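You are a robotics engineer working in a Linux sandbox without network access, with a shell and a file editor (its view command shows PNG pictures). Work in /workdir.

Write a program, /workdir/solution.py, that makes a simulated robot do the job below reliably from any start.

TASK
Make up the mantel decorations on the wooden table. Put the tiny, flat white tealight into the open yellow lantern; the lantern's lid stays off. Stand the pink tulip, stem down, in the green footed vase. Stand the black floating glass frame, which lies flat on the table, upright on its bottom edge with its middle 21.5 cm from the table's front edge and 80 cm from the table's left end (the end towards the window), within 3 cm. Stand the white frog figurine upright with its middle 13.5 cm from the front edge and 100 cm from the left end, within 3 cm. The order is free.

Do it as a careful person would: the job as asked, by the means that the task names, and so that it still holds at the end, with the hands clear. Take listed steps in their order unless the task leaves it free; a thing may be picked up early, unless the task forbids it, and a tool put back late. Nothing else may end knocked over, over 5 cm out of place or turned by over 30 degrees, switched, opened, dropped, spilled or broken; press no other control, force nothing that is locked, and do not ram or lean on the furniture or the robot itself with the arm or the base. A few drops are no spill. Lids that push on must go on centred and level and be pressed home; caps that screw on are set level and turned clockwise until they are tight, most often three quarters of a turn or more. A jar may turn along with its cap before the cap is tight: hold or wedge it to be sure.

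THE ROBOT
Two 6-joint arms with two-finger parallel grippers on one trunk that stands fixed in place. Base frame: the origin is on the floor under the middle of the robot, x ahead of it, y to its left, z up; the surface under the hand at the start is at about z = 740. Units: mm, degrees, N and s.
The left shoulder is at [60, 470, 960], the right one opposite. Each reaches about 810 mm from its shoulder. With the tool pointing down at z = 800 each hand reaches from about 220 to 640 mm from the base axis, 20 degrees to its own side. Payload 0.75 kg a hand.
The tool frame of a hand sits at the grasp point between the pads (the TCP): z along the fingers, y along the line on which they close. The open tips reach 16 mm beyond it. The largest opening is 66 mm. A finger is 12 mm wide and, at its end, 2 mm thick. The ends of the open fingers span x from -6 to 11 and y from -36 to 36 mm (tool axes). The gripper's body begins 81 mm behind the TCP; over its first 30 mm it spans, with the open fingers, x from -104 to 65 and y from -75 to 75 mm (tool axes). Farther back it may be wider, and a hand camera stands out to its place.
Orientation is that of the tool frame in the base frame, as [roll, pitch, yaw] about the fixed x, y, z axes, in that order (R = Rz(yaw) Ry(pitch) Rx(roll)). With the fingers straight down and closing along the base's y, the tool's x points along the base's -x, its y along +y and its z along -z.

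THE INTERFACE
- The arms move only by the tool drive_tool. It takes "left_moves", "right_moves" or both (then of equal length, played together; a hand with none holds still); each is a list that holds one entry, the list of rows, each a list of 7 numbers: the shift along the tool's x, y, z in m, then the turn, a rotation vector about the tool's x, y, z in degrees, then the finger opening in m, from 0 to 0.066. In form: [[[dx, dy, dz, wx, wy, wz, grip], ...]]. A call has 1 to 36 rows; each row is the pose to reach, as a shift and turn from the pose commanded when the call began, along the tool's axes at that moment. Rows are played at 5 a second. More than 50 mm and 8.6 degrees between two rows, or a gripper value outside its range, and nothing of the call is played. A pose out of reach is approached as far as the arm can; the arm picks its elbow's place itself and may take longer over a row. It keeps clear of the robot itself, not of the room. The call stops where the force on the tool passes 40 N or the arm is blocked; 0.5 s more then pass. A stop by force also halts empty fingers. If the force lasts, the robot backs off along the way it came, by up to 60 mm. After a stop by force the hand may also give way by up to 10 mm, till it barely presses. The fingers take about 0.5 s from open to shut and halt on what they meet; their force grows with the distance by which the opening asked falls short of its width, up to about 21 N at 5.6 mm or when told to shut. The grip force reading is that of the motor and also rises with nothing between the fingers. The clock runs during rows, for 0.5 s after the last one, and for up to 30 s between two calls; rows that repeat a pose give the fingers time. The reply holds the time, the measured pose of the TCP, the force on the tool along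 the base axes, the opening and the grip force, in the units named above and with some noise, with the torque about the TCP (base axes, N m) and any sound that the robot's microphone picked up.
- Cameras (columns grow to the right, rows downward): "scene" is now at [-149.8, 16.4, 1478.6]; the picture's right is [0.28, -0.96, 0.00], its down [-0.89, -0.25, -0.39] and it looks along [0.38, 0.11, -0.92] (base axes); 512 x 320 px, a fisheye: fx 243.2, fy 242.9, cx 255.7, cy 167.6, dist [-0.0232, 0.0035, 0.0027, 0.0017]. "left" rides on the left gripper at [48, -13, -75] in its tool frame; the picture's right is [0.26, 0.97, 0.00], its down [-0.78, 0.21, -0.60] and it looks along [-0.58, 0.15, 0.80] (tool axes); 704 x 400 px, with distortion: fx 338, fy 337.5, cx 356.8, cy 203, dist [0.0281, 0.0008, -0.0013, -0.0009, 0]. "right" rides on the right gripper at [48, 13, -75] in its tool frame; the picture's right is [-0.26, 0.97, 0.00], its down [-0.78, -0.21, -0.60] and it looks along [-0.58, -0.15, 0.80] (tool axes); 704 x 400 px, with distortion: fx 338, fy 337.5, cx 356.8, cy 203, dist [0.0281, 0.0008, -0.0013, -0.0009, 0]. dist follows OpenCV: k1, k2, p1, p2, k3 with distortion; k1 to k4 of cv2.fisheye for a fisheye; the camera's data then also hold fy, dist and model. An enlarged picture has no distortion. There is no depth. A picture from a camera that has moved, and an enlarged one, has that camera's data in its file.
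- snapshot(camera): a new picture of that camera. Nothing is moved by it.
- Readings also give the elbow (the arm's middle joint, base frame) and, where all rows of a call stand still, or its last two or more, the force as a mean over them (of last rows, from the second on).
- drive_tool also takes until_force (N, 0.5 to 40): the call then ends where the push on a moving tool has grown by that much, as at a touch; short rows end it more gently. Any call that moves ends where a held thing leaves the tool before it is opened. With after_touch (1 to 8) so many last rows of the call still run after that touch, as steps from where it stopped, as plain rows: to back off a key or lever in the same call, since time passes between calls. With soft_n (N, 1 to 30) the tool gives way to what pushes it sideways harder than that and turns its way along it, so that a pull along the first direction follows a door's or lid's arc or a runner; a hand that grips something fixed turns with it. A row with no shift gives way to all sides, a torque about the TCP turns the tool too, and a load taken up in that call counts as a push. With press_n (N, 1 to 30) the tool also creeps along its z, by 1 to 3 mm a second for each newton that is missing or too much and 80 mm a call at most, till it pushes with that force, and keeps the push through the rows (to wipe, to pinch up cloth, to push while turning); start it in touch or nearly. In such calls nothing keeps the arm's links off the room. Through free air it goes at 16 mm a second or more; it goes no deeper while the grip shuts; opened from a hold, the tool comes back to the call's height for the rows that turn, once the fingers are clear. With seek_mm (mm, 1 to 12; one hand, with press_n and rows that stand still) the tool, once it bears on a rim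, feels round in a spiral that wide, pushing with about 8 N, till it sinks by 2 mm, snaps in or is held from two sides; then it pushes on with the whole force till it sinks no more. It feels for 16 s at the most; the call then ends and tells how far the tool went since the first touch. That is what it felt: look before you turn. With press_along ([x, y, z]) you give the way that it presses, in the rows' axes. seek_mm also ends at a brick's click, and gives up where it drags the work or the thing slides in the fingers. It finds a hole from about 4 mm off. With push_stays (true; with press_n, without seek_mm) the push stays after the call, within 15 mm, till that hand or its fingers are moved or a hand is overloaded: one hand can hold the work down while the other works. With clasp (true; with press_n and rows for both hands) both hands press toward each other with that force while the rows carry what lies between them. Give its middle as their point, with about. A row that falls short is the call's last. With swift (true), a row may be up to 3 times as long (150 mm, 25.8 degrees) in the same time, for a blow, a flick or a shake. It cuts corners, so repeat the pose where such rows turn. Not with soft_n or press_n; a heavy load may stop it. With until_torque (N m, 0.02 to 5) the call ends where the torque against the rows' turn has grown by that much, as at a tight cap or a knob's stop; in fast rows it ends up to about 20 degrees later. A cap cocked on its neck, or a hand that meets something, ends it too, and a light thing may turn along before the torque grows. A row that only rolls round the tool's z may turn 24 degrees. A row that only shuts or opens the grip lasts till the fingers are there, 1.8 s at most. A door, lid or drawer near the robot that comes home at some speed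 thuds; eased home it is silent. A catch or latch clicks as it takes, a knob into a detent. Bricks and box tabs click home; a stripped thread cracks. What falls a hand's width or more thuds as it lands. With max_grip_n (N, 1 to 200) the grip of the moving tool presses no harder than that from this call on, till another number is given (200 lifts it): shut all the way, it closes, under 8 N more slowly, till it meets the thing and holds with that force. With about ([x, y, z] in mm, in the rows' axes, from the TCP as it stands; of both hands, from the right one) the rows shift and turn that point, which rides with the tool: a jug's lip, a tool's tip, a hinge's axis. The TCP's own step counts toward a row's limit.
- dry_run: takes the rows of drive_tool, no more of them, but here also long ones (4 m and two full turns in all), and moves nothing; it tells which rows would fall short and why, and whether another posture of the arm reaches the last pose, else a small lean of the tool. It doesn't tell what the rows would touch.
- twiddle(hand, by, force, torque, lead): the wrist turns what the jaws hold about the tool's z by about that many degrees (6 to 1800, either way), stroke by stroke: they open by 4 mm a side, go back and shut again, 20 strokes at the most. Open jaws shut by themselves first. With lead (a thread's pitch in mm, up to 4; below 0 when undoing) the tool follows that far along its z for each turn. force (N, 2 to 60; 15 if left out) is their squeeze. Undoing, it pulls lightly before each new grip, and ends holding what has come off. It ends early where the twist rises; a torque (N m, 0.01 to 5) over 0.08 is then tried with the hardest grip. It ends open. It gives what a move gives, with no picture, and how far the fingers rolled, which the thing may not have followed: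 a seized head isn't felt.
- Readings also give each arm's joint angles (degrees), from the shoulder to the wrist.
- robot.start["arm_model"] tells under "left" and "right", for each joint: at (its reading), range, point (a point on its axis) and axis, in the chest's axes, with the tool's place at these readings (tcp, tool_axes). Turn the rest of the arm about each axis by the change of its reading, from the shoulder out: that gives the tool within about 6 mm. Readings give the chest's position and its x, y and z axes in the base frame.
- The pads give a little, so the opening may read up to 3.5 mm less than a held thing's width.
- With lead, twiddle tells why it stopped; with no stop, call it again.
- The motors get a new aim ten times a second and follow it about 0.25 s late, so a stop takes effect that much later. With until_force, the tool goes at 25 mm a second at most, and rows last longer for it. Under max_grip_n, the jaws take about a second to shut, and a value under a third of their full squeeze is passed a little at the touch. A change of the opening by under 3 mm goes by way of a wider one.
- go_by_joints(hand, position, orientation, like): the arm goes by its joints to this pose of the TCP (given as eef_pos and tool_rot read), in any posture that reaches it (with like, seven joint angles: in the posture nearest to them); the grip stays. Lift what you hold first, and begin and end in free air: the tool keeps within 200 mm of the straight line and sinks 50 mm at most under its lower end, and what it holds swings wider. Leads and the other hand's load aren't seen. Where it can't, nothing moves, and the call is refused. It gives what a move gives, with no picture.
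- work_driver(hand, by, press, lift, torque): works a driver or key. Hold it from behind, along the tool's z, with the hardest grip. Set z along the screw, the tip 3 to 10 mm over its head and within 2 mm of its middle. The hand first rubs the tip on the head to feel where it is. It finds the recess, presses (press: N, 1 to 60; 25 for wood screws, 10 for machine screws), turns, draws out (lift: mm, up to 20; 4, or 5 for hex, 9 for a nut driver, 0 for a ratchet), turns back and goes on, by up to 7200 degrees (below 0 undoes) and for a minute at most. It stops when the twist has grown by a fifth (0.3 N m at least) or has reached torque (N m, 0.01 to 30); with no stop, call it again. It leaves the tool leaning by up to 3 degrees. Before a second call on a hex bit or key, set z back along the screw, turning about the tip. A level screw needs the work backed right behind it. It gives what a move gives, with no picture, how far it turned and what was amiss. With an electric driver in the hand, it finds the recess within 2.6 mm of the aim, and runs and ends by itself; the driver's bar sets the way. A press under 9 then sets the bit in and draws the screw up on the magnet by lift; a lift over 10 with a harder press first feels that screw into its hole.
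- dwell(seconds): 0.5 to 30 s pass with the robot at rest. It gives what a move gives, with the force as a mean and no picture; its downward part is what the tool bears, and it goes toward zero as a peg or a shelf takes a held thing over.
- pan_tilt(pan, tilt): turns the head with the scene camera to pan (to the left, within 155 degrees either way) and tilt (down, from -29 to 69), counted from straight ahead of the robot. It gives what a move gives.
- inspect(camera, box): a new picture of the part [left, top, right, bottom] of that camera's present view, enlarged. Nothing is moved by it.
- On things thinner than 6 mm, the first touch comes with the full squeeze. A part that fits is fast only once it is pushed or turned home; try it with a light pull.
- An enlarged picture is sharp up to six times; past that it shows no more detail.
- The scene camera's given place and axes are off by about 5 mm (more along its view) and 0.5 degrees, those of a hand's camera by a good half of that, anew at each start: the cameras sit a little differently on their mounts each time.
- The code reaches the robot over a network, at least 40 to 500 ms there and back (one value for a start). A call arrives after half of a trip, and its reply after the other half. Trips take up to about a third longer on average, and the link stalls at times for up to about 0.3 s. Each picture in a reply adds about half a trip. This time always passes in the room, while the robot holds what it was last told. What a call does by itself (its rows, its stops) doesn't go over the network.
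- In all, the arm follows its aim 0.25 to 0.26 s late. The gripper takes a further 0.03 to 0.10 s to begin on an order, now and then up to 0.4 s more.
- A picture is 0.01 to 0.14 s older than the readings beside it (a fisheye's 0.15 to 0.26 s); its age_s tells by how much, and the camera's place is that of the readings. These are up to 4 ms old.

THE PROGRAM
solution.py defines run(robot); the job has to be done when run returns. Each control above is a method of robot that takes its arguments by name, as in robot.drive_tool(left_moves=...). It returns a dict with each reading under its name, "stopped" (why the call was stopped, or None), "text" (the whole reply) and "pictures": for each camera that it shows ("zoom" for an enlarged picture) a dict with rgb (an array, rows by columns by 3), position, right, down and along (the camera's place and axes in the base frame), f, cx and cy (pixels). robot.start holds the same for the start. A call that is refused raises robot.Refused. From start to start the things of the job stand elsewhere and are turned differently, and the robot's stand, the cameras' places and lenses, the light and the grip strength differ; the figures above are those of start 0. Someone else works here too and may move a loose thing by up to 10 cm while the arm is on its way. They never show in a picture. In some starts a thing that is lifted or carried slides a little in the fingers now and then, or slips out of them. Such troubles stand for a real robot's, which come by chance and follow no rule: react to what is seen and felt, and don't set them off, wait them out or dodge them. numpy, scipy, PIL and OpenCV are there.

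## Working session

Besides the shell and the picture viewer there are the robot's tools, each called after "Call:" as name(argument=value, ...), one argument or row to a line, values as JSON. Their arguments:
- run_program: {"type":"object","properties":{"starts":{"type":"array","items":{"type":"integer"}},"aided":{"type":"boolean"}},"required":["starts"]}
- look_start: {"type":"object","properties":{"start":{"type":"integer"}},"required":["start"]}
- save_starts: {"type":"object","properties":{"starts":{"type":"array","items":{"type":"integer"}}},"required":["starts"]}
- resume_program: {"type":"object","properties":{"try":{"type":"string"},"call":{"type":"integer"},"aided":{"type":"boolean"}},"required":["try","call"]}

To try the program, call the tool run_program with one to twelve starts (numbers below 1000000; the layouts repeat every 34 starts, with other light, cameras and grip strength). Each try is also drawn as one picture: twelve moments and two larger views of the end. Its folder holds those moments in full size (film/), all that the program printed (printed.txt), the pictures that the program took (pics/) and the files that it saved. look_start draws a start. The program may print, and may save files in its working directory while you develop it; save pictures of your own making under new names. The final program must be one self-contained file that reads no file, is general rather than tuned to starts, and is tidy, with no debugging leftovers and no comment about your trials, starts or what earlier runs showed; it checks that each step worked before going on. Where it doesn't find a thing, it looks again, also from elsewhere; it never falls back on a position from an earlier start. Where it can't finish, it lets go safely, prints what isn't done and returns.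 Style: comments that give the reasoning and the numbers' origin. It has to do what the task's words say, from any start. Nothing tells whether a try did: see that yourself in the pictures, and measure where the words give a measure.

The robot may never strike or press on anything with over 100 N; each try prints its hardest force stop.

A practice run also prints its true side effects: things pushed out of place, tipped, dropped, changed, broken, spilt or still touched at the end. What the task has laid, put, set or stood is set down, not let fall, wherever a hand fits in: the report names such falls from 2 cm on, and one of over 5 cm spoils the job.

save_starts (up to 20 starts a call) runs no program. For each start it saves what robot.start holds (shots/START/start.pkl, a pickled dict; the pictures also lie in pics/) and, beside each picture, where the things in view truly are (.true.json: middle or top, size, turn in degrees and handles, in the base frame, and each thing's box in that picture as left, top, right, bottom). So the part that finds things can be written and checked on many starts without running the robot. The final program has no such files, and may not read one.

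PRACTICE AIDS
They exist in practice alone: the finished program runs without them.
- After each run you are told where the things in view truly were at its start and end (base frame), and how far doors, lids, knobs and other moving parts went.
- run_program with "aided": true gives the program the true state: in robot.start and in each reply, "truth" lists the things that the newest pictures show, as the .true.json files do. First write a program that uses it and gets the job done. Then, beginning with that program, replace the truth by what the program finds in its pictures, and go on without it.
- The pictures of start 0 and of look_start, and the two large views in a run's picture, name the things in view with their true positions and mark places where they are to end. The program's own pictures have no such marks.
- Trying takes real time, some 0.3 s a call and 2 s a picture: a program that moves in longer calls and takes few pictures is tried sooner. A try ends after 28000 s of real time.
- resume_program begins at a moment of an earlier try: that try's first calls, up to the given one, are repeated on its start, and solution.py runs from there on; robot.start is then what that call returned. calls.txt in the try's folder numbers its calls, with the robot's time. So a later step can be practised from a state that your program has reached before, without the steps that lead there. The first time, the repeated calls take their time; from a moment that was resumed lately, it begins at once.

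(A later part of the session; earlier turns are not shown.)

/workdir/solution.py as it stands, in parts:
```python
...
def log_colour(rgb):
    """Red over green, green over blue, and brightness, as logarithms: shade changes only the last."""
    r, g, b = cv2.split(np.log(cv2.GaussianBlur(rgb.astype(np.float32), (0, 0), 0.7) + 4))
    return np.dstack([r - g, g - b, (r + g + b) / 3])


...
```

```bash
cd /workdir && cat src/f_job.py
```

```text
# --------------------------------------------------------------------- job

# The tealight comes before the tall tulip, and the frame lies on the frog's place.
STEPS = ("the tealight into the lantern", "the tulip into the vase", "the frame upright at its place",
         "the frog at its place")


def get_ready(robot):
    """Park the arms, then calibrate them and the cameras on the table's grain."""
    arms = {side: Arm(robot, side) for side in MIRROR}
    for arm in arms.values():
        arm.anchor()
        arm.follow(joint_line(arm.q, PARK))
    eyes = Eyes(robot, arms)
    eyes.survey()
    for side, arm in arms.items():
        matched = 0
        for tcp, lean, spin in SIGHTS[side]:
            arm.follow(joint_line(arm.q, inverse(side, np.array(tcp, float), turn(lean) @ rot_z(spin) @ DOWN, arm.q)))
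            matched += eyes.sight(arm, eyes.hand(arm))
        arm.follow(joint_line(arm.q, PARK))
        if matched < 3:   # fewer do not tell six zero errors from the camera's mounting
            raise Trouble(f"the {side} hand camera could not be calibrated")
    if eyes.calibrate() > 3:
        raise Trouble("the cameras do not agree about the table")
    return eyes


class Hold:
    """A thing in a hand."""

    def __init__(self, scene, arm, thing, opening):
        self.scene, self.arm, self.thing, self.opening = scene, arm, thing, opening
        self.width, self.source = arm.width, thing.pose
        self.grasp = thing.pose.inverse() @ arm.pose
        thing.resting, arm.trail = False, [arm.q]

    def mover(self, spared=()):
        return Mover(self.scene, self.arm.side, self.width + 6, spared, self.thing, self.grasp)

    @property
    def lost(self):
        return self.arm.width < self.width / 2 - 1

    def follow(self):
        """Check that the thing is still there, and bring its pose up to date."""
        if self.lost:
            raise Trouble(f"the {self.thing.name} has slipped out of the fingers")
        self.thing.pose = self.arm.pose @ self.grasp.inverse()


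class Job:
    """The four steps, each with its check, and the moves they are made of."""

    def __init__(self, eyes):
        self.arms, self.scene = eyes.arms, Scene(eyes)
        self.hold = None
        self.worked = False   # whether a hand was at work in this round
        self.finished = set()

    # Moving

    def leave(self, arm, mover):
        """Get out into open air."""
        path = mover.to_the_top(mover.best_out(arm.q).path if mover.gaps(arm.q)[1] < 30 else [arm.q])
        if len(path) > 1:
            arm.follow(path, 80)

    def go(self, arm, mover, goal):
        """Through open air to some joint angles."""
        self.leave(arm, mover)
        arm.follow(mover.route(arm.q, goal), 120 if self.hold else 150)
        if np.abs(arm.q - goal).max() > 10:   # rows are tool poses: the wrist may have gone the other way round
            arm.anchor(goal)
        if np.abs(arm.q - goal).max() > 10:
            raise Trouble(f"the {arm.side} arm did not take the planned posture")

    def park(self, but=None):
        for arm in self.arms.values():
            if arm is not but and np.abs(arm.q - PARK).max() > 6:
                self.go(arm, Mover(self.scene, arm.side, arm.width), PARK)

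    def come_in(self, arm, mover, way, target, halt, look):
        """Go along a way to its pose, with a look every 5 cm up to `halt` steps before its end.

        The way moves along with the target. Returns False where a new plan is needed: the target
        was moved, something else has come too near, or look() tells that the load has shifted.
        """
        planned, known, here = target.pose, set(self.scene.known()), len(way.path) - 1
        aim = np.zeros(3) if target.shape is TULIP else planned.local(way.pose.position)   # the tulip may roll
        for stop in reversed([0, *range(halt, here, 3)]):
            if look() or not known <= set(self.scene.known()):
                return False
            change = (Pose(target.pose.apply(aim), turn_on_table(target.shape, planned, target.pose))
                      @ Pose(-planned.apply(aim)))
            poses = [change @ Pose(*forward(arm.side, q)) for q in way.path[here::-1]]
            ahead = mover.trace(arm.q, poses)
            if ahead is None or ahead[1] < min(way.gap, 8) - 3 or norm(poses[0].position - arm.tcp) > 12:
                return False
            last = max(stop, 1)   # the last step may end in a touch, and is not learnt from
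            arm.follow(mover.trace(arm.q, poses[:max(here - last, 0) + 1])[0], 70)
            arm.move(poses[max(here - last, 0)], 40, within=1.2)
            here = stop
        arm.move(poses[-1], 30, learn=False)
        return True

    # Finding

    def find(self, *things):
        """Make sure of some things' places: by a close look, a look over the table, then from above."""
        scene = self.scene
        for thing in things:
            if thing.pose is not None:
                scene.look_at([thing])
        if all(thing.pose is not None and thing.seen for thing in things):
            return
        self.park()
        scene.look_everywhere()
        for thing in things:
            spots = [scene.on_table(150, from_left) for from_left in range(250, 1500, 200)]
            if thing.pose is not None:
                spots = [thing.pose.position] + sorted(spots, key=lambda spot: norm(spot - thing.pose.position))
            for spot in spots:
                look = None if thing.seen else self.look_down(spot)
                for other in scene.things if look else ():
                    if other is thing or other.pose is None:
                        scene.update(other, [look])
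            if not thing.seen:
                raise Trouble(f"the {thing.name} is not to be seen")

    def post(self, side, eye, point):
        """Put a hand camera at `eye`, facing a point; return its arm, or None if it cannot get there."""
        arm, way = self.arms[side], viewpoint(self.scene, side, eye, point)
        if way is None:
            return None
        self.go(arm, Mover(self.scene, side, WIDE), way.path[-1])
        arm.set_grip(WIDE)
        return arm

    def look_down(self, point):
        """A hand camera's look from 15 cm above the lantern's height; None if no hand gets there."""
        for side in sides_by_nearness(point):
            self.park(but=self.arms[side])
            arm = self.post(side, at_height(point, TABLE_Z + LANTERN.height + 150), point)
            if arm is not None:
                return self.scene.by_hand(arm)
        return None

    def watch_vase(self):
        """Post the far hand high on its own side, where it looks across the head's line of sight."""
        side = sides_by_nearness(self.scene.vase.pose.position)[1]
        watcher = self.post(side, shoulder(side) + [420, 150 * MIRROR[side], 200],
                            self.scene.vase.pose.position + UP * 300)
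        if watcher is None:
            raise Trouble("no hand can watch the vase")
        return watcher

    # Taking and letting go

    def take(self, thing, planner, widths, *others):
        """Take a thing up, with a grip of a width within `widths`; `others` are needed for its plan."""
        scene = self.scene
        stance = thing.pose and thing.pose.axes[2]
        for _ in range(5):
            self.find(thing, *others)
            if stance is not None and thing is not scene.tulip and angle_between(stance, thing.pose.axes[2]) > 45:
                raise Trouble(f"the {thing.name} has tipped over")
            pick = planner(scene)
            arm, mover = self.arms[pick.side], Mover(scene, pick.side, pick.opening, [thing])
            self.park(but=arm)
            self.go(arm, Mover(scene, pick.side, max(arm.width, pick.opening)), pick.way.path[-1])
            arm.set_grip(pick.opening)
            if self.come_in(arm, mover, pick.way, thing, 3, lambda: scene.look_round(arm.tcp, arm)):
                break
        else:
            raise Trouble(f"the {thing.name} could not be approached")
        if not widths[0] <= arm.set_grip(0) <= widths[1]:
            width = arm.width
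            self.open_fingers(arm, pick.opening)
            raise Trouble(f"the fingers closed to {width:.0f} mm: that is not the {thing.name}")
        self.hold = Hold(scene, arm, thing, pick.opening)
        return self.hold

    def open_fingers(self, arm, opening):
        """Ease the grip first, so that the thing settles between the fingers, then open."""
        if arm.grip == 0:
            arm.set_grip(arm.width + 5)
            arm.rest()
        for _ in range(3):
            if arm.set_grip(max(opening, arm.grip)) > opening - 4:
                return
        raise Trouble(f"the {arm.side} fingers do not open")

    def release(self, opening, back, resting=True):
        """Let the held thing go and draw the fingers back along themselves."""
        hold, self.hold = self.hold, None
        hold.thing.pose, hold.thing.resting = hold.arm.pose @ hold.grasp.inverse(), resting
        if resting:
            hold.thing.pose = nearest_rest(hold.thing)
        pose = hold.arm.pose
        if not hold.lost:   # opening would knock over what has slipped out
            hold.arm.relax()
            self.open_fingers(hold.arm, opening)
        hold.arm.move(backed_off(pose, back), 40, learn=False)

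    def look_below(self):
        """Check on the held thing and look round it. Only the tealight leaves the hand camera a free view."""
        hold = self.hold
        hold.follow()
        self.scene.look_round(hold.arm.tcp, hold.arm if hold.thing.shape is TEALIGHT else None)

    def bring(self, vessel, planner, halt, look, spared=()):
        """Bring the held thing into a vessel, with new plans while the looks call for them."""
        hold = self.hold
        for _ in range(5):
            if vessel.pose is None:
                self.scene.look_everywhere()
            way = vessel.pose and planner(self.scene, hold.arm.side, hold.grasp)
            if way is None:
                break
            self.go(hold.arm, hold.mover(), way.path[-1])
            if self.come_in(hold.arm, hold.mover(spared), way, vessel, halt, look):
                hold.follow()
                return way
        raise Trouble(f"the {hold.thing.name} could not be brought to the {vessel.name}")

    def hover(self, spots):
        """Take the held thing through open air to a step above the best of some spots; return that spot."""
        hold, arm = self.hold, self.hold.arm
        for _ in range(5):
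            way = laying(self.scene, hold.thing, arm.side, hold.grasp, hold.opening, spots)
            if way is None:
                break
            spot = Thing("spot", hold.thing.shape, way.pose @ hold.grasp.inverse())
            self.go(arm, hold.mover(), way.path[-1])
            if self.come_in(arm, hold.mover(), way._replace(path=way.path[1:]), spot, 3, self.look_below):
                hold.follow()
                return spot.pose
        raise Trouble(f"there is no room to set the {hold.thing.name} down")

    def carry(self, planner):
        """Take the held thing low over the table to just above its goal; return that goal."""
        hold, arm = self.hold, self.hold.arm
        carry = planner(self.scene, arm.side, hold.grasp, arm.q, hold.source)
        if carry is None:
            raise Trouble(f"the way for the {hold.thing.name} is blocked")
        arm.follow(carry.path, 60)
        return carry.goal

    def set_down(self, goal, opening, press=3):
        """Aim `press` mm too low, so that the thing touches before it is let go."""
        hold = self.hold
        hold.follow()
        hold.arm.lower((goal @ hold.grasp).shifted(-press * UP))
        self.release(opening, 50)

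    def put_back(self):
        """Return the held thing the way it came; if that is barred in mid-air, set it on a free spot nearby."""
        hold, arm, thing = self.hold, self.hold.arm, self.hold.thing
        try:
            arm.follow(arm.trail[::-1], 80, learn=False)
            arm.balks.append(arm.q)   # this grasp led nowhere
        except Trouble:
            thing.pose = arm.pose @ hold.grasp.inverse()
            if not hold.lost and thing.points()[:, 2].min() > TABLE_Z + 15:
                rest = nearest_rest(thing) if thing.shape is FRAME else hold.source   # a raised frame has to stand
                spots = [(pose, 0.02 * norm(pose.position - thing.pose.position))
                         for pose in anywhere(self.scene, thing, rest)]
                arm.lower(self.hover(spots) @ hold.grasp)

    def recover(self):
        """After trouble: put down what is still held, get the hands clear and look again."""
        hold = self.hold
        if hold is not None:
            hold.arm.rest()
            if not hold.lost:
                self.put_back()
            self.release(hold.opening, STEP)
        self.park()
        self.scene.look_everywhere()

    # The steps

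    def put_tealight(self):
        """Where the hand has no room over it, the tealight is first fetched out from the side."""
        scene = self.scene
        self.find(scene.tealight, scene.lantern)
        if cramped(scene, tealight_pick):
            with suppress(NoRoom):
                hold = self.take(scene.tealight, tealight_side_pick, (32, 42), scene.lantern)
                self.set_down(self.hover(tealight_berths(scene, hold.source)), hold.opening, press=0)
                self.park()
        hold = self.take(scene.tealight, tealight_pick, (32, 42), scene.lantern)
        way = self.bring(scene.lantern, tealight_drop, 3, self.look_below)
        self.hold, scene.tealight.pose = None, scene.lantern.pose
        self.open_fingers(hold.arm, hold.width + 5)
        hold.arm.follow(way.path[1:], 70)

    def tealight_done(self):
        scene = self.scene
        if scene.tealight.resting and scene.tealight.pose is not None:
            return False
        self.find(scene.lantern)
        look = self.look_down(scene.lantern.pose.position)
        done = look is not None and scene.tealight_in_lantern(look)
        scene.tealight.resting, scene.tealight.pose = not done, scene.lantern.pose if done else None
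        return done

    def look_at_tulip(self, watcher):
        """Measure the held tulip and what is under it; return whether it hangs otherwise than was planned."""
        scene, hold = self.scene, self.hold
        self.look_below()
        seen = scene.held_tulip(watcher)
        if seen is None:
            raise Trouble("the tulip is not seen in the fingers")
        # The neck leaves 22 mm round the stem, and half of that may be used up.
        shifted = norm(seen.apply(STEM_END) - scene.tulip.pose.apply(STEM_END)) > 11
        if shifted:
            scene.tulip.pose, hold.grasp = seen, seen.inverse() @ hold.arm.pose
        return shifted

    def put_tulip(self):
        """Where the hand has no room at the bloom, the tulip is first laid aside by its stem."""
        scene = self.scene
        self.find(scene.tulip, scene.vase)
        if cramped(scene, tulip_pick):
            with suppress(NoRoom):
                hold = self.take(scene.tulip, stem_pick, (0, 8), scene.vase)
                # The tips stay off the table as they open.
                self.set_down(self.hover(tulip_berths(scene, hold.source)), hold.opening, press=-4)
                self.park()
        arm = self.take(scene.tulip, tulip_pick, (10, 36), scene.vase).arm
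        over_rim = int((VASE.height - VASE_FLOOR) / STEP) + 2
        watcher = self.watch_vase()
        self.bring(scene.vase, tulip_insertion, over_rim, lambda: self.look_at_tulip(watcher), [scene.vase])
        way_off = off_the_bloom(arm.pose)
        self.release(WIDE, STEP, resting=False)
        for pose in way_off:
            arm.move(pose, 50, learn=False)
        mover = Mover(scene, arm.side, WIDE)
        mover.shunned = [Thing("leaning tulip", SWAY, scene.vase.pose)]
        self.go(arm, mover, PARK)

    def tulip_done(self):
        scene = self.scene
        if scene.tulip.resting and scene.tulip.pose is not None:
            return False
        self.park(but=self.arms[sides_by_nearness(scene.vase.pose.position)[1]])
        self.find(scene.vase)
        done = scene.tulip_in_vase(self.watch_vase())
        scene.tulip.resting, scene.tulip.pose = not done, scene.tulip.pose if done else None
        return done

    def stands_at(self, thing, place, upright):
        """Within 18 mm: that leaves 12 of the task's 30 for the errors of the table's edges and the fit."""
        self.park()
        self.find(thing)
        return thing.pose.axes[2, upright] > 0.9 and norm((thing.pose.position - self.scene.on_table(*place))[:2]) < 18

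    def put_frame(self):
        """A frame whose top rail is out of reach, or too close to something, is first pulled clear."""
        if cramped(self.scene, frame_pick):
            with suppress(NoRoom):
                hold = self.take(self.scene.frame, frame_pull_pick, (12, 23))
                self.set_down(self.carry(frame_pull), hold.opening, press=0)
                self.park()
        self.take(self.scene.frame, frame_pick, (12, 23))
        self.set_down(self.carry(frame_carry), WIDE)

    def frame_done(self):
        return self.stands_at(self.scene.frame, FRAME_PLACE, 1)

    def look_at_frog(self):
        """Measure the held frog if it can be seen; return by how many degrees it has tilted in the fingers."""
        hold, frog = self.hold, self.scene.frog
        hold.follow()
        before = frog.pose
        frog.pose = self.scene.held_frog(hold.arm) or before
        hold.grasp = frog.pose.inverse() @ hold.arm.pose
        return angle_between(frog.pose.axes[2], before.axes[2])

    def stand_frog(self, goal):
        """Set the frog down so that it does not rock over backwards as it settles from its forward lean.

        A finger behind its head lets it down gently. Fingers beside the head do not, so they loosen
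        to 1 N and slide down the head: that presses it flat, and their friction takes up the swing.
        """
        hold, arm = self.hold, self.hold.arm
        height = np.clip(hold.thing.pose.position[2] - goal.position[2], 0, 10)   # one that has slid is not lifted
        arm.move(goal.shifted(height * UP) @ hold.grasp, 40)
        hold.follow()
        arm.lower(goal.shifted(-4 * UP) @ hold.grasp)
        if abs(hold.grasp.axes[0, 1]) < 0.45:
            arm.set_grip(0, squeeze=1)
            arm.move(arm.pose.shifted(-9 * UP), 12, learn=False)
        self.release(WIDE, 50)

    def put_frog(self):
        """A frog that has tipped over is stood up on the way, after a pull to where there is room for that."""
        scene, frog = self.scene, self.scene.frog
        if not stands(frog.pose) and cramped(scene, frog_raising_pick):
            with suppress(NoRoom):
                hold = self.take(frog, frog_leg_pick, (6, 30))
                # It swings about the leg, so that its body is on the table before the hand is down.
                self.set_down(self.carry(low_carry(frog_berths(scene, hold.source))), hold.opening, press=-9)
                self.park()
        if stands(frog.pose):
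            self.take(frog, frog_pick, (28, 50))
            goal = self.carry(low_carry(frog_spots(scene)[::2]))
        else:
            arm = self.take(frog, frog_raising_pick, (28, 50)).arm
            arm.move(backed_off(arm.pose, STEP), 40)
            self.look_at_frog()   # it rolls as the fingers close
            goal = self.hover(frog_spots(scene))
        if self.look_at_frog() > 12:   # more is not made good so close to the table
            goal = self.hover(frog_spots(scene))
            self.look_at_frog()
        self.stand_frog(goal.turned(turn_on_table(FROG, goal, frog.pose)))   # it may face as it hangs

    def frog_done(self):
        return self.stands_at(self.scene.frog, FROG_PLACE, 2)

    def work(self):
        """Go over the steps until one round finds them all done."""
        steps = [(self.tealight_done, self.put_tealight), (self.tulip_done, self.put_tulip),
                 (self.frame_done, self.put_frame), (self.frog_done, self.put_frog)]
        self.scene.look_everywhere()
        for tries in (4, 3, 2, 0):
            self.worked = False
            for name, step in zip(STEPS, steps):
                self.see_to(name, *step, tries)
            if not self.worked:
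                break
        self.park()

    def see_to(self, name, done, do, tries):
        """Do a step until its check passes, that many times at the most."""
        self.finished.discard(name)
        for attempt in range(tries + 1):
            try:
                if done():
                    self.finished.add(name)
                    return
                if attempt < tries:
                    self.worked = True
                    do()
            except Trouble as trouble:
                print(f"Putting {name}: {trouble}.")
                self.worked = True
                self.recover()


def run(robot):
    job = None
    try:
        job = Job(get_ready(robot))
        job.work()
    except (Trouble, robot.Refused) as trouble:
        print(f"Stopping: {trouble}.")
    left = [name for name in STEPS if job is None or name not in job.finished]
    print("Not done: putting " + "; ".join(left) + "." if left else "All four decorations are in place.")
```

```bash
cd /workdir && cat runs/061_start250/printed.txt; ls runs/061_start250/pics | wc -l; cat > /tmp/gate.py <<'E'
import sys, glob, re
import numpy as np, cv2
sys.path.insert(0,'/workdir')
import solution as S
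for f in sorted(glob.glob('runs/061_start250/pics/*_right.png')):
    n=int(re.search(r'(\d+)_right',f).group(1))
    rgb=cv2.imread(f)[:,:,::-1]
    c=S.log_colour(np.ascontiguousarray(rgb))
    red,blue,l=cv2.split(c)
    w=(abs(red-0.2)<0.14)&(abs(blue-0.25)<0.13)
    lit=l>np.log(60)
    print(n, 'gate share %.2f'%w.mean(), 'median in gate',np.round(np.median(c[w],axis=0),2) if w.any() else None,'median lit',np.round(np.median(c[lit],axis=0),2), 'sat %.2f'%(rgb.max(2)>=254).mean())
E
python3 /tmp/gate.py
```

```text
Putting the frog at its place: the frog has tipped over.
Putting the frog at its place: the right arm cannot reach [ 376. -142.  813.].
Putting the frog at its place: the frog could not be approached.
Putting the frog at its place: the frog could not be approached.
Putting the frog at its place: the right arm cannot reach [ 379. -141.  808.].
All four decorations are in place.
932
0 gate share 0.42 median in gate [0.29 0.22 4.71] median lit [0.33 0.28 4.93] sat 0.02
46 gate share 0.32 median in gate [0.32 0.25 4.9 ] median lit [0.35 0.32 4.9 ] sat 0.00
49 gate share 0.36 median in gate [0.31 0.23 5.08] median lit [0.31 0.23 4.92] sat 0.02
52 gate share 0.44 median in gate [0.27 0.16 4.62] median lit [0.28 0.23 4.89] sat 0.00
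55 gate share 0.35 median in gate [0.3  0.2  4.73] median lit [0.33 0.3  4.83] sat 0.01
58 gate share 0.40 median in gate [0.3  0.2  4.15] median lit [0.21 0.14 4.76] sat 0.04
61 gate share 0.37 median in gate [0.32 0.25 5.04] median lit [0.33 0.29 4.94] sat 0.01
65 gate share 0.48 median in gate [0.31 0.23 4.59] median lit [0.32 0.26 4.98] sat 0.00
199 gate share 0.45 median in gate [0.22 0.17 4.87] median lit [0.22 0.16 4.9 ] sat 0.01
205 gate share 0.44 median in gate [0.22 0.16 4.84] median lit [0.22 0.16 4.88] sat 0.01
224 gate share 0.47 median in gate [0.22 0.17 4.96] median lit [0.22 0.16 4.97] sat 0.07
232 gate share 0.34 median in gate [0.32 0.27 4.97] median lit [0.34 0.31 5.04] sat 0.01
238 gate share 0.28 median in gate [0.32 0.28 4.88] median lit [0.34 0.31 4.96] sat 0.00
263 gate share 0.40 median in gate [0.31 0.24 5.16] median lit [0.33 0.27 5.11] sat 0.09
265 gate share 0.39 median in gate [0.31 0.24 5.13] median lit [0.33 0.27 5.08] sat 0.06
284 gate share 0.36 median in gate [0.3  0.21 4.76] median lit [0.34 0.31 4.89] sat 0.01
291 gate share 0.30 median in gate [0.31 0.25 4.97] median lit [0.35 0.33 4.92] sat 0.00
297 gate share 0.32 median in gate [0.31 0.24 4.99] median lit [0.35 0.32 4.97] sat 0.00
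305 gate share 0.36 median in gate [0.31 0.22 4.9 ] median lit [0.35 0.32 4.9 ] sat 0.00
309 gate share 0.38 median in gate [0.31 0.23 4.97] median lit [0.34 0.32 4.97] sat 0.00
316 gate share 0.48 median in gate [0.28 0.18 4.61] median lit [0.31 0.25 4.81] sat 0.00
329 gate share 0.54 median in gate [0.26 0.17 4.51] median lit [0.21 0.14 4.82] sat 0.07
360 gate share 0.41 median in gate [0.3  0.21 4.45] median lit [0.34 0.31 4.94] sat 0.00
368 gate share 0.38 median in gate [0.3  0.2  4.01] median lit [0.34 0.32 4.97] sat 0.00
374 gate share 0.35 median in gate [0.29 0.18 4.06] median lit [0.34 0.32 5.06] sat 0.03
392 gate share 0.41 median in gate [0.3  0.21 4.51] median lit [0.34 0.31 4.95] sat 0.00
398 gate share 0.37 median in gate [0.3  0.2  3.91] median lit [0.35 0.32 4.91] sat 0.00
404 gate share 0.35 median in gate [0.29 0.18 4.05] median lit [0.35 0.32 5.05] sat 0.02
407 gate share 0.35 median in gate [0.29 0.18 3.99] median lit [0.35 0.32 5.02] sat 0.01
415 gate share 0.41 median in gate [0.3  0.21 4.47] median lit [0.34 0.31 4.93] sat 0.00
432 gate share 0.41 median in gate [0.3  0.21 4.61] median lit [0.34 0.31 4.99] sat 0.01
449 gate share 0.40 median in gate [0.3  0.21 4.18] median lit [0.34 0.31 4.92] sat 0.00
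467 gate share 0.41 median in gate [0.3  0.21 4.69] median lit [0.34 0.31 5.  ] sat 0.01
473 gate share 0.39 median in gate [0.3 0.2 4.1] median lit [0.34 0.31 5.04] sat 0.02
477 gate share 0.35 median in gate [0.29 0.18 4.  ] median lit [0.35 0.32 5.02] sat 0.01
494 gate share 0.41 median in gate [0.3  0.21 4.49] median lit [0.34 0.31 4.98] sat 0.01
511 gate share 0.41 median in gate [0.3  0.21 4.17] median lit [0.34 0.31 4.9 ] sat 0.00
519 gate share 0.36 median in gate [0.3  0.2  3.88] median lit [0.35 0.32 4.88] sat 0.00
526 gate share 0.34 median in gate [0.29 0.18 3.96] median lit [0.35 0.32 4.99] sat 0.00
544 gate share 0.41 median in gate [0.3  0.21 4.43] median lit [0.34 0.31 4.95] sat 0.00
551 gate share 0.38 median in gate [0.3  0.19 3.94] median lit [0.35 0.32 4.93] sat 0.00
558 gate share 0.34 median in gate [0.29 0.18 3.9 ] median lit [0.35 0.32 4.95] sat 0.00
576 gate share 0.41 median in gate [0.3  0.21 4.24] median lit [0.34 0.31 4.94] sat 0.00
600 gate share 0.47 median in gate [0.23 0.17 4.91] median lit [0.22 0.16 4.93] sat 0.02
609 gate share 0.41 median in gate [0.3  0.21 4.67] median lit [0.34 0.31 4.99] sat 0.01
615 gate share 0.38 median in gate [0.3  0.2  4.03] median lit [0.34 0.32 4.99] sat 0.00
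621 gate share 0.34 median in gate [0.29 0.18 3.98] median lit [0.35 0.32 5.01] sat 0.00
624 gate share 0.35 median in gate [0.29 0.18 4.03] median lit [0.35 0.32 5.04] sat 0.01
632 gate share 0.41 median in gate [0.3  0.21 4.55] median lit [0.34 0.31 4.95] sat 0.00
648 gate share 0.41 median in gate [0.3  0.21 4.25] median lit [0.34 0.31 4.94] sat 0.00
655 gate share 0.38 median in gate [0.3  0.2  3.99] median lit [0.34 0.32 4.96] sat 0.00
663 gate share 0.34 median in gate [0.29 0.18 3.85] median lit [0.35 0.32 4.93] sat 0.00
680 gate share 0.41 median in gate [0.3  0.21 4.53] median lit [0.34 0.31 4.99] sat 0.01
687 gate share 0.37 median in gate [0.3  0.2  3.94] median lit [0.35 0.32 4.93] sat 0.00
693 gate share 0.35 median in gate [0.29 0.18 3.99] median lit [0.35 0.32 5.02] sat 0.00
696 gate share 0.39 median in gate [0.29 0.18 4.18] median lit [0.34 0.31 5.1 ] sat 0.11
715 gate share 0.39 median in gate [0.32 0.25 5.07] median lit [0.34 0.3  5.05] sat 0.03
721 gate share 0.43 median in gate [0.32 0.25 5.13] median lit [0.34 0.29 5.12] sat 0.09
725 gate share 0.33 median in gate [0.32 0.26 5.02] median lit [0.34 0.3  4.98] sat 0.01
732 gate share 0.40 median in gate [0.32 0.26 5.17] median lit [0.34 0.3  5.14] sat 0.10
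740 gate share 0.38 median in gate [0.32 0.25 5.09] median lit [0.33 0.29 5.07] sat 0.05
749 gate share 0.48 median in gate [0.29 0.2  4.58] median lit [0.32 0.25 4.94] sat 0.01
762 gate share 0.55 median in gate [0.26 0.17 4.56] median lit [0.21 0.14 4.82] sat 0.08
790 gate share 0.50 median in gate [0.31 0.22 4.31] median lit [0.32 0.26 5.03] sat 0.01
796 gate share 0.52 median in gate [0.31 0.24 4.13] median lit [0.33 0.28 5.14] sat 0.03
801 gate share 0.53 median in gate [0.31 0.24 4.83] median lit [0.33 0.29 5.11] sat 0.02
807 gate share 0.55 median in gate [0.31 0.23 4.82] median lit [0.33 0.3  4.99] sat 0.00
809 gate share 0.55 median in gate [0.31 0.23 4.85] median lit [0.33 0.3  5.03] sat 0.01
816 gate share 0.50 median in gate [0.31 0.22 4.24] median lit [0.33 0.27 5.03] sat 0.01
821 gate share 0.52 median in gate [0.31 0.22 4.26] median lit [0.33 0.27 5.12] sat 0.02
827 gate share 0.50 median in gate [0.31 0.23 4.81] median lit [0.33 0.29 5.05] sat 0.01
831 gate share 0.54 median in gate [0.31 0.23 4.89] median lit [0.33 0.29 5.03] sat 0.01
835 gate share 0.56 median in gate [0.31 0.22 4.9 ] median lit [0.33 0.29 5.03] sat 0.01
856 gate share 0.33 median in gate [0.3  0.2  4.42] median lit [0.35 0.33 4.91] sat 0.00
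864 gate share 0.34 median in gate [0.31 0.2  4.53] median lit [0.35 0.33 4.95] sat 0.00
871 gate share 0.34 median in gate [0.31 0.2  4.14] median lit [0.35 0.33 4.92] sat 0.00
875 gate share 0.35 median in gate [0.3  0.19 4.11] median lit [0.35 0.33 4.95] sat 0.00
882 gate share 0.36 median in gate [0.29 0.18 4.67] median lit [0.36 0.34 4.92] sat 0.00
889 gate share 0.43 median in gate [0.25 0.15 4.77] median lit [0.3  0.24 4.89] sat 0.00
897 gate share 0.54 median in gate [0.27 0.2  4.43] median lit [0.21 0.13 4.68] sat 0.09
921 gate share 0.47 median in gate [0.23 0.17 4.84] median lit [0.22 0.16 4.87] sat 0.01
```

View /workdir/runs/061_start250/pics/374_right.png

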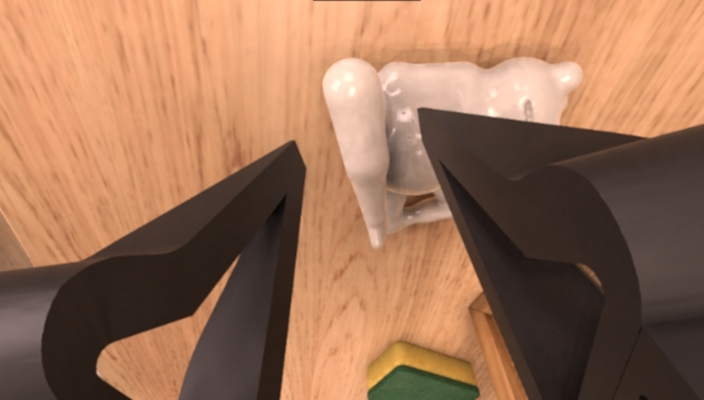

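```bash
cd /workdir && cat > /tmp/gate2.py <<'E'
import sys, glob, re, os
import numpy as np, cv2
sys.path.insert(0,'/workdir')
import solution as S
seen=set(); rows=[]
for run in sorted(glob.glob('runs/0[3-6]*_start*')):
    st=run.split('_')[1]
    if st in seen: continue
    out=[]
    for cam in ('left','right'):
        fs=sorted(glob.glob(run+'/pics/*_%s.png'%cam))
        if len(fs)<4: break
        f=fs[1]
        rgb=np.ascontiguousarray(cv2.imread(f)[:,:,::-1])
        c=S.log_colour(rgb)[20:130,150:550].reshape(-1,3)
        out.append(np.median(c,axis=0))
    fs=sorted(glob.glob(run+'/pics/*_zoom.png'))
    if len(out)<2 or len(fs)<11: continue
    rgb=np.ascontiguousarray(cv2.imread(fs[8])[:,:,::-1]); h,w=rgb.shape[:2]
    out.append(np.median(S.log_colour(rgb)[h//4:3*h//5,w//4:3*w//4].reshape(-1,3),axis=0))
    seen.add(st); rows.append((st,np.array(out)))
A=np.array([r for _,r in rows])
print(len(rows))
for k,cam in enumerate(('left','right','scene')):
    print(cam,'mean',A[:,k].mean(0).round(3),'sd',A[:,k].std(0).round(3),'min',A[:,k].min(0).round(2),'max',A[:,k].max(0).round(2))
for st,r in rows:
    if (r[:,0]>0.3).any() or (r[:,0]<0.1).any() or (r[:,1]>0.35).any() or (r[:,1]<0.15).any(): print(st, r[:,:2].round(2).tolist())
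E
python3 /tmp/gate2.py; cat dev/upd.py; cat dev/off.py | head -80; cat mk.sh
```

```text
28
left mean [0.164 0.189 4.902] sd [0.06  0.079 0.313] min [ 0.01 -0.04  4.14] max [0.24 0.28 5.24]
right mean [0.174 0.192 4.899] sd [0.046 0.04  0.151] min [0.1  0.1  4.44] max [0.37 0.32 5.16]
scene mean [0.167 0.21  4.877] sd [0.032 0.022 0.153] min [0.05 0.17 4.57] max [0.22 0.25 5.11]
start233 [[0.019999999552965164, -0.009999999776482582], [0.10000000149011612, 0.10000000149011612], [0.18000000715255737, 0.2199999988079071]]
start228 [[0.029999999329447746, 0.0], [0.1599999964237213, 0.12999999523162842], [0.15000000596046448, 0.17000000178813934]]
start227 [[0.05999999865889549, 0.07999999821186066], [0.14000000059604645, 0.14000000059604645], [0.18000000715255737, 0.20000000298023224]]
start235 [[0.009999999776482582, -0.03999999910593033], [0.14000000059604645, 0.12999999523162842], [0.11999999731779099, 0.18000000715255737]]
start238 [[0.23000000417232513, 0.23999999463558197], [0.18000000715255737, 0.20999999344348907], [0.05000000074505806, 0.18000000715255737]]
start250 [[0.15000000596046448, 0.20000000298023224], [0.3700000047683716, 0.3199999928474426], [0.2199999988079071, 0.23999999463558197]]
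# replays Scene.update on saved looks; prints where the result is far from the truth, and keeps the fit statistics
exec(open('/workdir/dev/off.py').read())
NAMES={'tealight':'tealight','lantern':'ceramic lantern','vase':'footed vase','tulip':'silk tulip','frame':'floating frame','frog':'frog figurine'}
def mid(th,p): return p.apply([0,0,49.5]) if th.name=='frog' else p.apply([-105,-1,0]) if th.name=='tulip' else p.position
def groups(run):
    ns=sorted(int(f[-8:-4]) for f in glob.glob(f'/workdir/runs/{run}/look_*')); cur=[]; last=None
    for n in ns:
        d=load_look(run,n); d['n']=n
        if not d['table']: continue
        key=pickle.dumps((d['things'],d['arms']))
        if cur and key!=last: yield cur; cur=[]
        cur.append(d); last=key
    if cur: yield cur
if __name__=='__main__':
  which=sys.argv[1].split(','); out=[]
  for run in sys.argv[2:]:
    for ds in groups(run):
        S=scene_from(ds[0]); looks=[d['look'] for d in ds]
        for th in S.things:
            t=ds[-1]['truth'].get(NAMES.get(th.name))
            if th.name not in which or not t or not th.resting: continue
            if not any(d['cam']=='scene' and d['view'].shows(np.array(t['centre']),40)[0] for d in ds): continue
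            S.update(th,looks)
            if th.pose is None: print(run,ds[0]['n'],th.name,'NONE',flush=True); continue
            e=norm((mid(th,th.pose)-t['centre'])[:2]); m=S.fitter(th,looks).judge(th.pose)
            if th.seen: out.append((run,ds[0]['n'],th.name,e,t['tilt'],*m[1:]))
            if e>9: print(run,ds[0]['n'],th.name,'seen' if th.seen else 'hidden','err %.0f'%e,'tilt',t['tilt'],np.round(m[1:],2).tolist(),flush=True)
  pickle.dump(out,open('/tmp/upd_%s.pkl'%sys.argv[1],'wb')); print('done',len(out))
import sys,pickle,glob,os
exec(open('/workdir/src/a_core.py').read())
for f in sorted(glob.glob('/workdir/src/[b-y]_*.py')): exec(compile(open(f).read(),f,'exec'))
np.set_printoptions(linewidth=200,suppress=True,precision=1)
def mk(d):
    v=View.__new__(View); v.__dict__.update(d); return v
def mont(ims,cols):
    h=max(i.shape[0] for i in ims); w=max(i.shape[1] for i in ims)
    rows=(len(ims)+cols-1)//cols
    M=np.zeros((rows*h,cols*w,3),np.uint8)
    for i,im in enumerate(ims): M[i//cols*h:i//cols*h+im.shape[0],i%cols*w:i%cols*w+im.shape[1]]=im
    return M
def save(name,im): cv2.imwrite('/workdir/pics/'+name+'.png',np.ascontiguousarray(im[:,:,::-1]))
def plane(v,O,A,B,ra,rb,s=2.5,grid=20,gamma=1.0):
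    a=np.arange(ra[0],ra[1],1/s); b=np.arange(rb[0],rb[1],1/s)
    P=O+a[None,:,None]*A+b[:,None,None]*B
    im=sample(v.rgb,v.pixels(P.reshape(-1,3)).reshape(len(b),len(a),2))
    im=((im/255.)**gamma*255).astype(np.uint8); o=im.copy()
    for x in range(int(np.ceil(ra[0]/grid))*grid,ra[1],grid):
        c=int((x-ra[0])*s); cv2.line(o,(c,0),(c,len(b)),(255,0,0) if x==0 else (0,255,255),1)
    for x in range(int(np.ceil(rb[0]/grid))*grid,rb[1],grid):
        c=int((x-rb[0])*s); cv2.line(o,(0,c),(len(a),c),(255,0,0) if x==0 else (0,255,255),1)
    im=cv2.addWeighted(im,0.65,o,0.35,0)
    for x in range(int(np.ceil(ra[0]/grid))*grid,ra[1],grid): cv2.putText(im,str(x),(int((x-ra[0])*s)+1,10),0,0.35,(255,255,0))
    for x in range(int(np.ceil(rb[0]/grid))*grid,rb[1],grid): cv2.putText(im,str(x),(0,int((x-rb[0])*s)-1),0,0.35,(255,255,0))
    return im
def load_look(run,n):
    d=pickle.load(open(f'/workdir/runs/{run}/look_{n:04d}.pkl','rb'))
    v=dict(d['view']); v['rgb']=cv2.imdecode(v['rgb'],1); d['view']=mk(v)
    d['look']=Look(d['view'],d['wood'],d['parts']); return d
def fake_arms():
    from types import SimpleNamespace as NS
    return {k:NS(balks=[]) for k in MIRROR}
def scene_from(d):
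    S=Scene.__new__(Scene); S.arms=fake_arms()
    S.things=[Thing("lantern", LANTERN), Thing("lid", LID), Thing("vase", VASE), Thing("frame", FRAME),Thing("frog", FROG), Thing("tulip", TULIP), Thing("tealight", TEALIGHT)]
    S.lantern,S.lid,S.vase,S.frame,S.frog,S.tulip,S.tealight=S.things
    for t in S.things:
        p,t.resting=d['things'][t.name]; t.pose=p and Pose(*p)
    S.table=d['table'] and Pose(*d['table']); return S
def outline(im,view,parts,col=(255,0,255)):
    m=cover(view,parts,0).astype(np.uint8); cs,_=cv2.findContours(m,cv2.RETR_LIST,cv2.CHAIN_APPROX_NONE); cv2.drawContours(im,cs,-1,col,1); return im
def drawn(d,S=None):
    S=S or scene_from(d); im=d['view'].rgb.copy()
    for t in S.known(): outline(im,d['view'],t.parts())
    return outline(im,d['view'],d['parts'],(0,255,255))
cd /workdir; if [ "$1" = dev ]; then cat src/*.py dev/wrap.py > solution.py; else cat src/*.py > solution.py; fi; python -m py_compile solution.py && python -m pyflakes solution.py 2>/dev/null; wc -l solution.py
```

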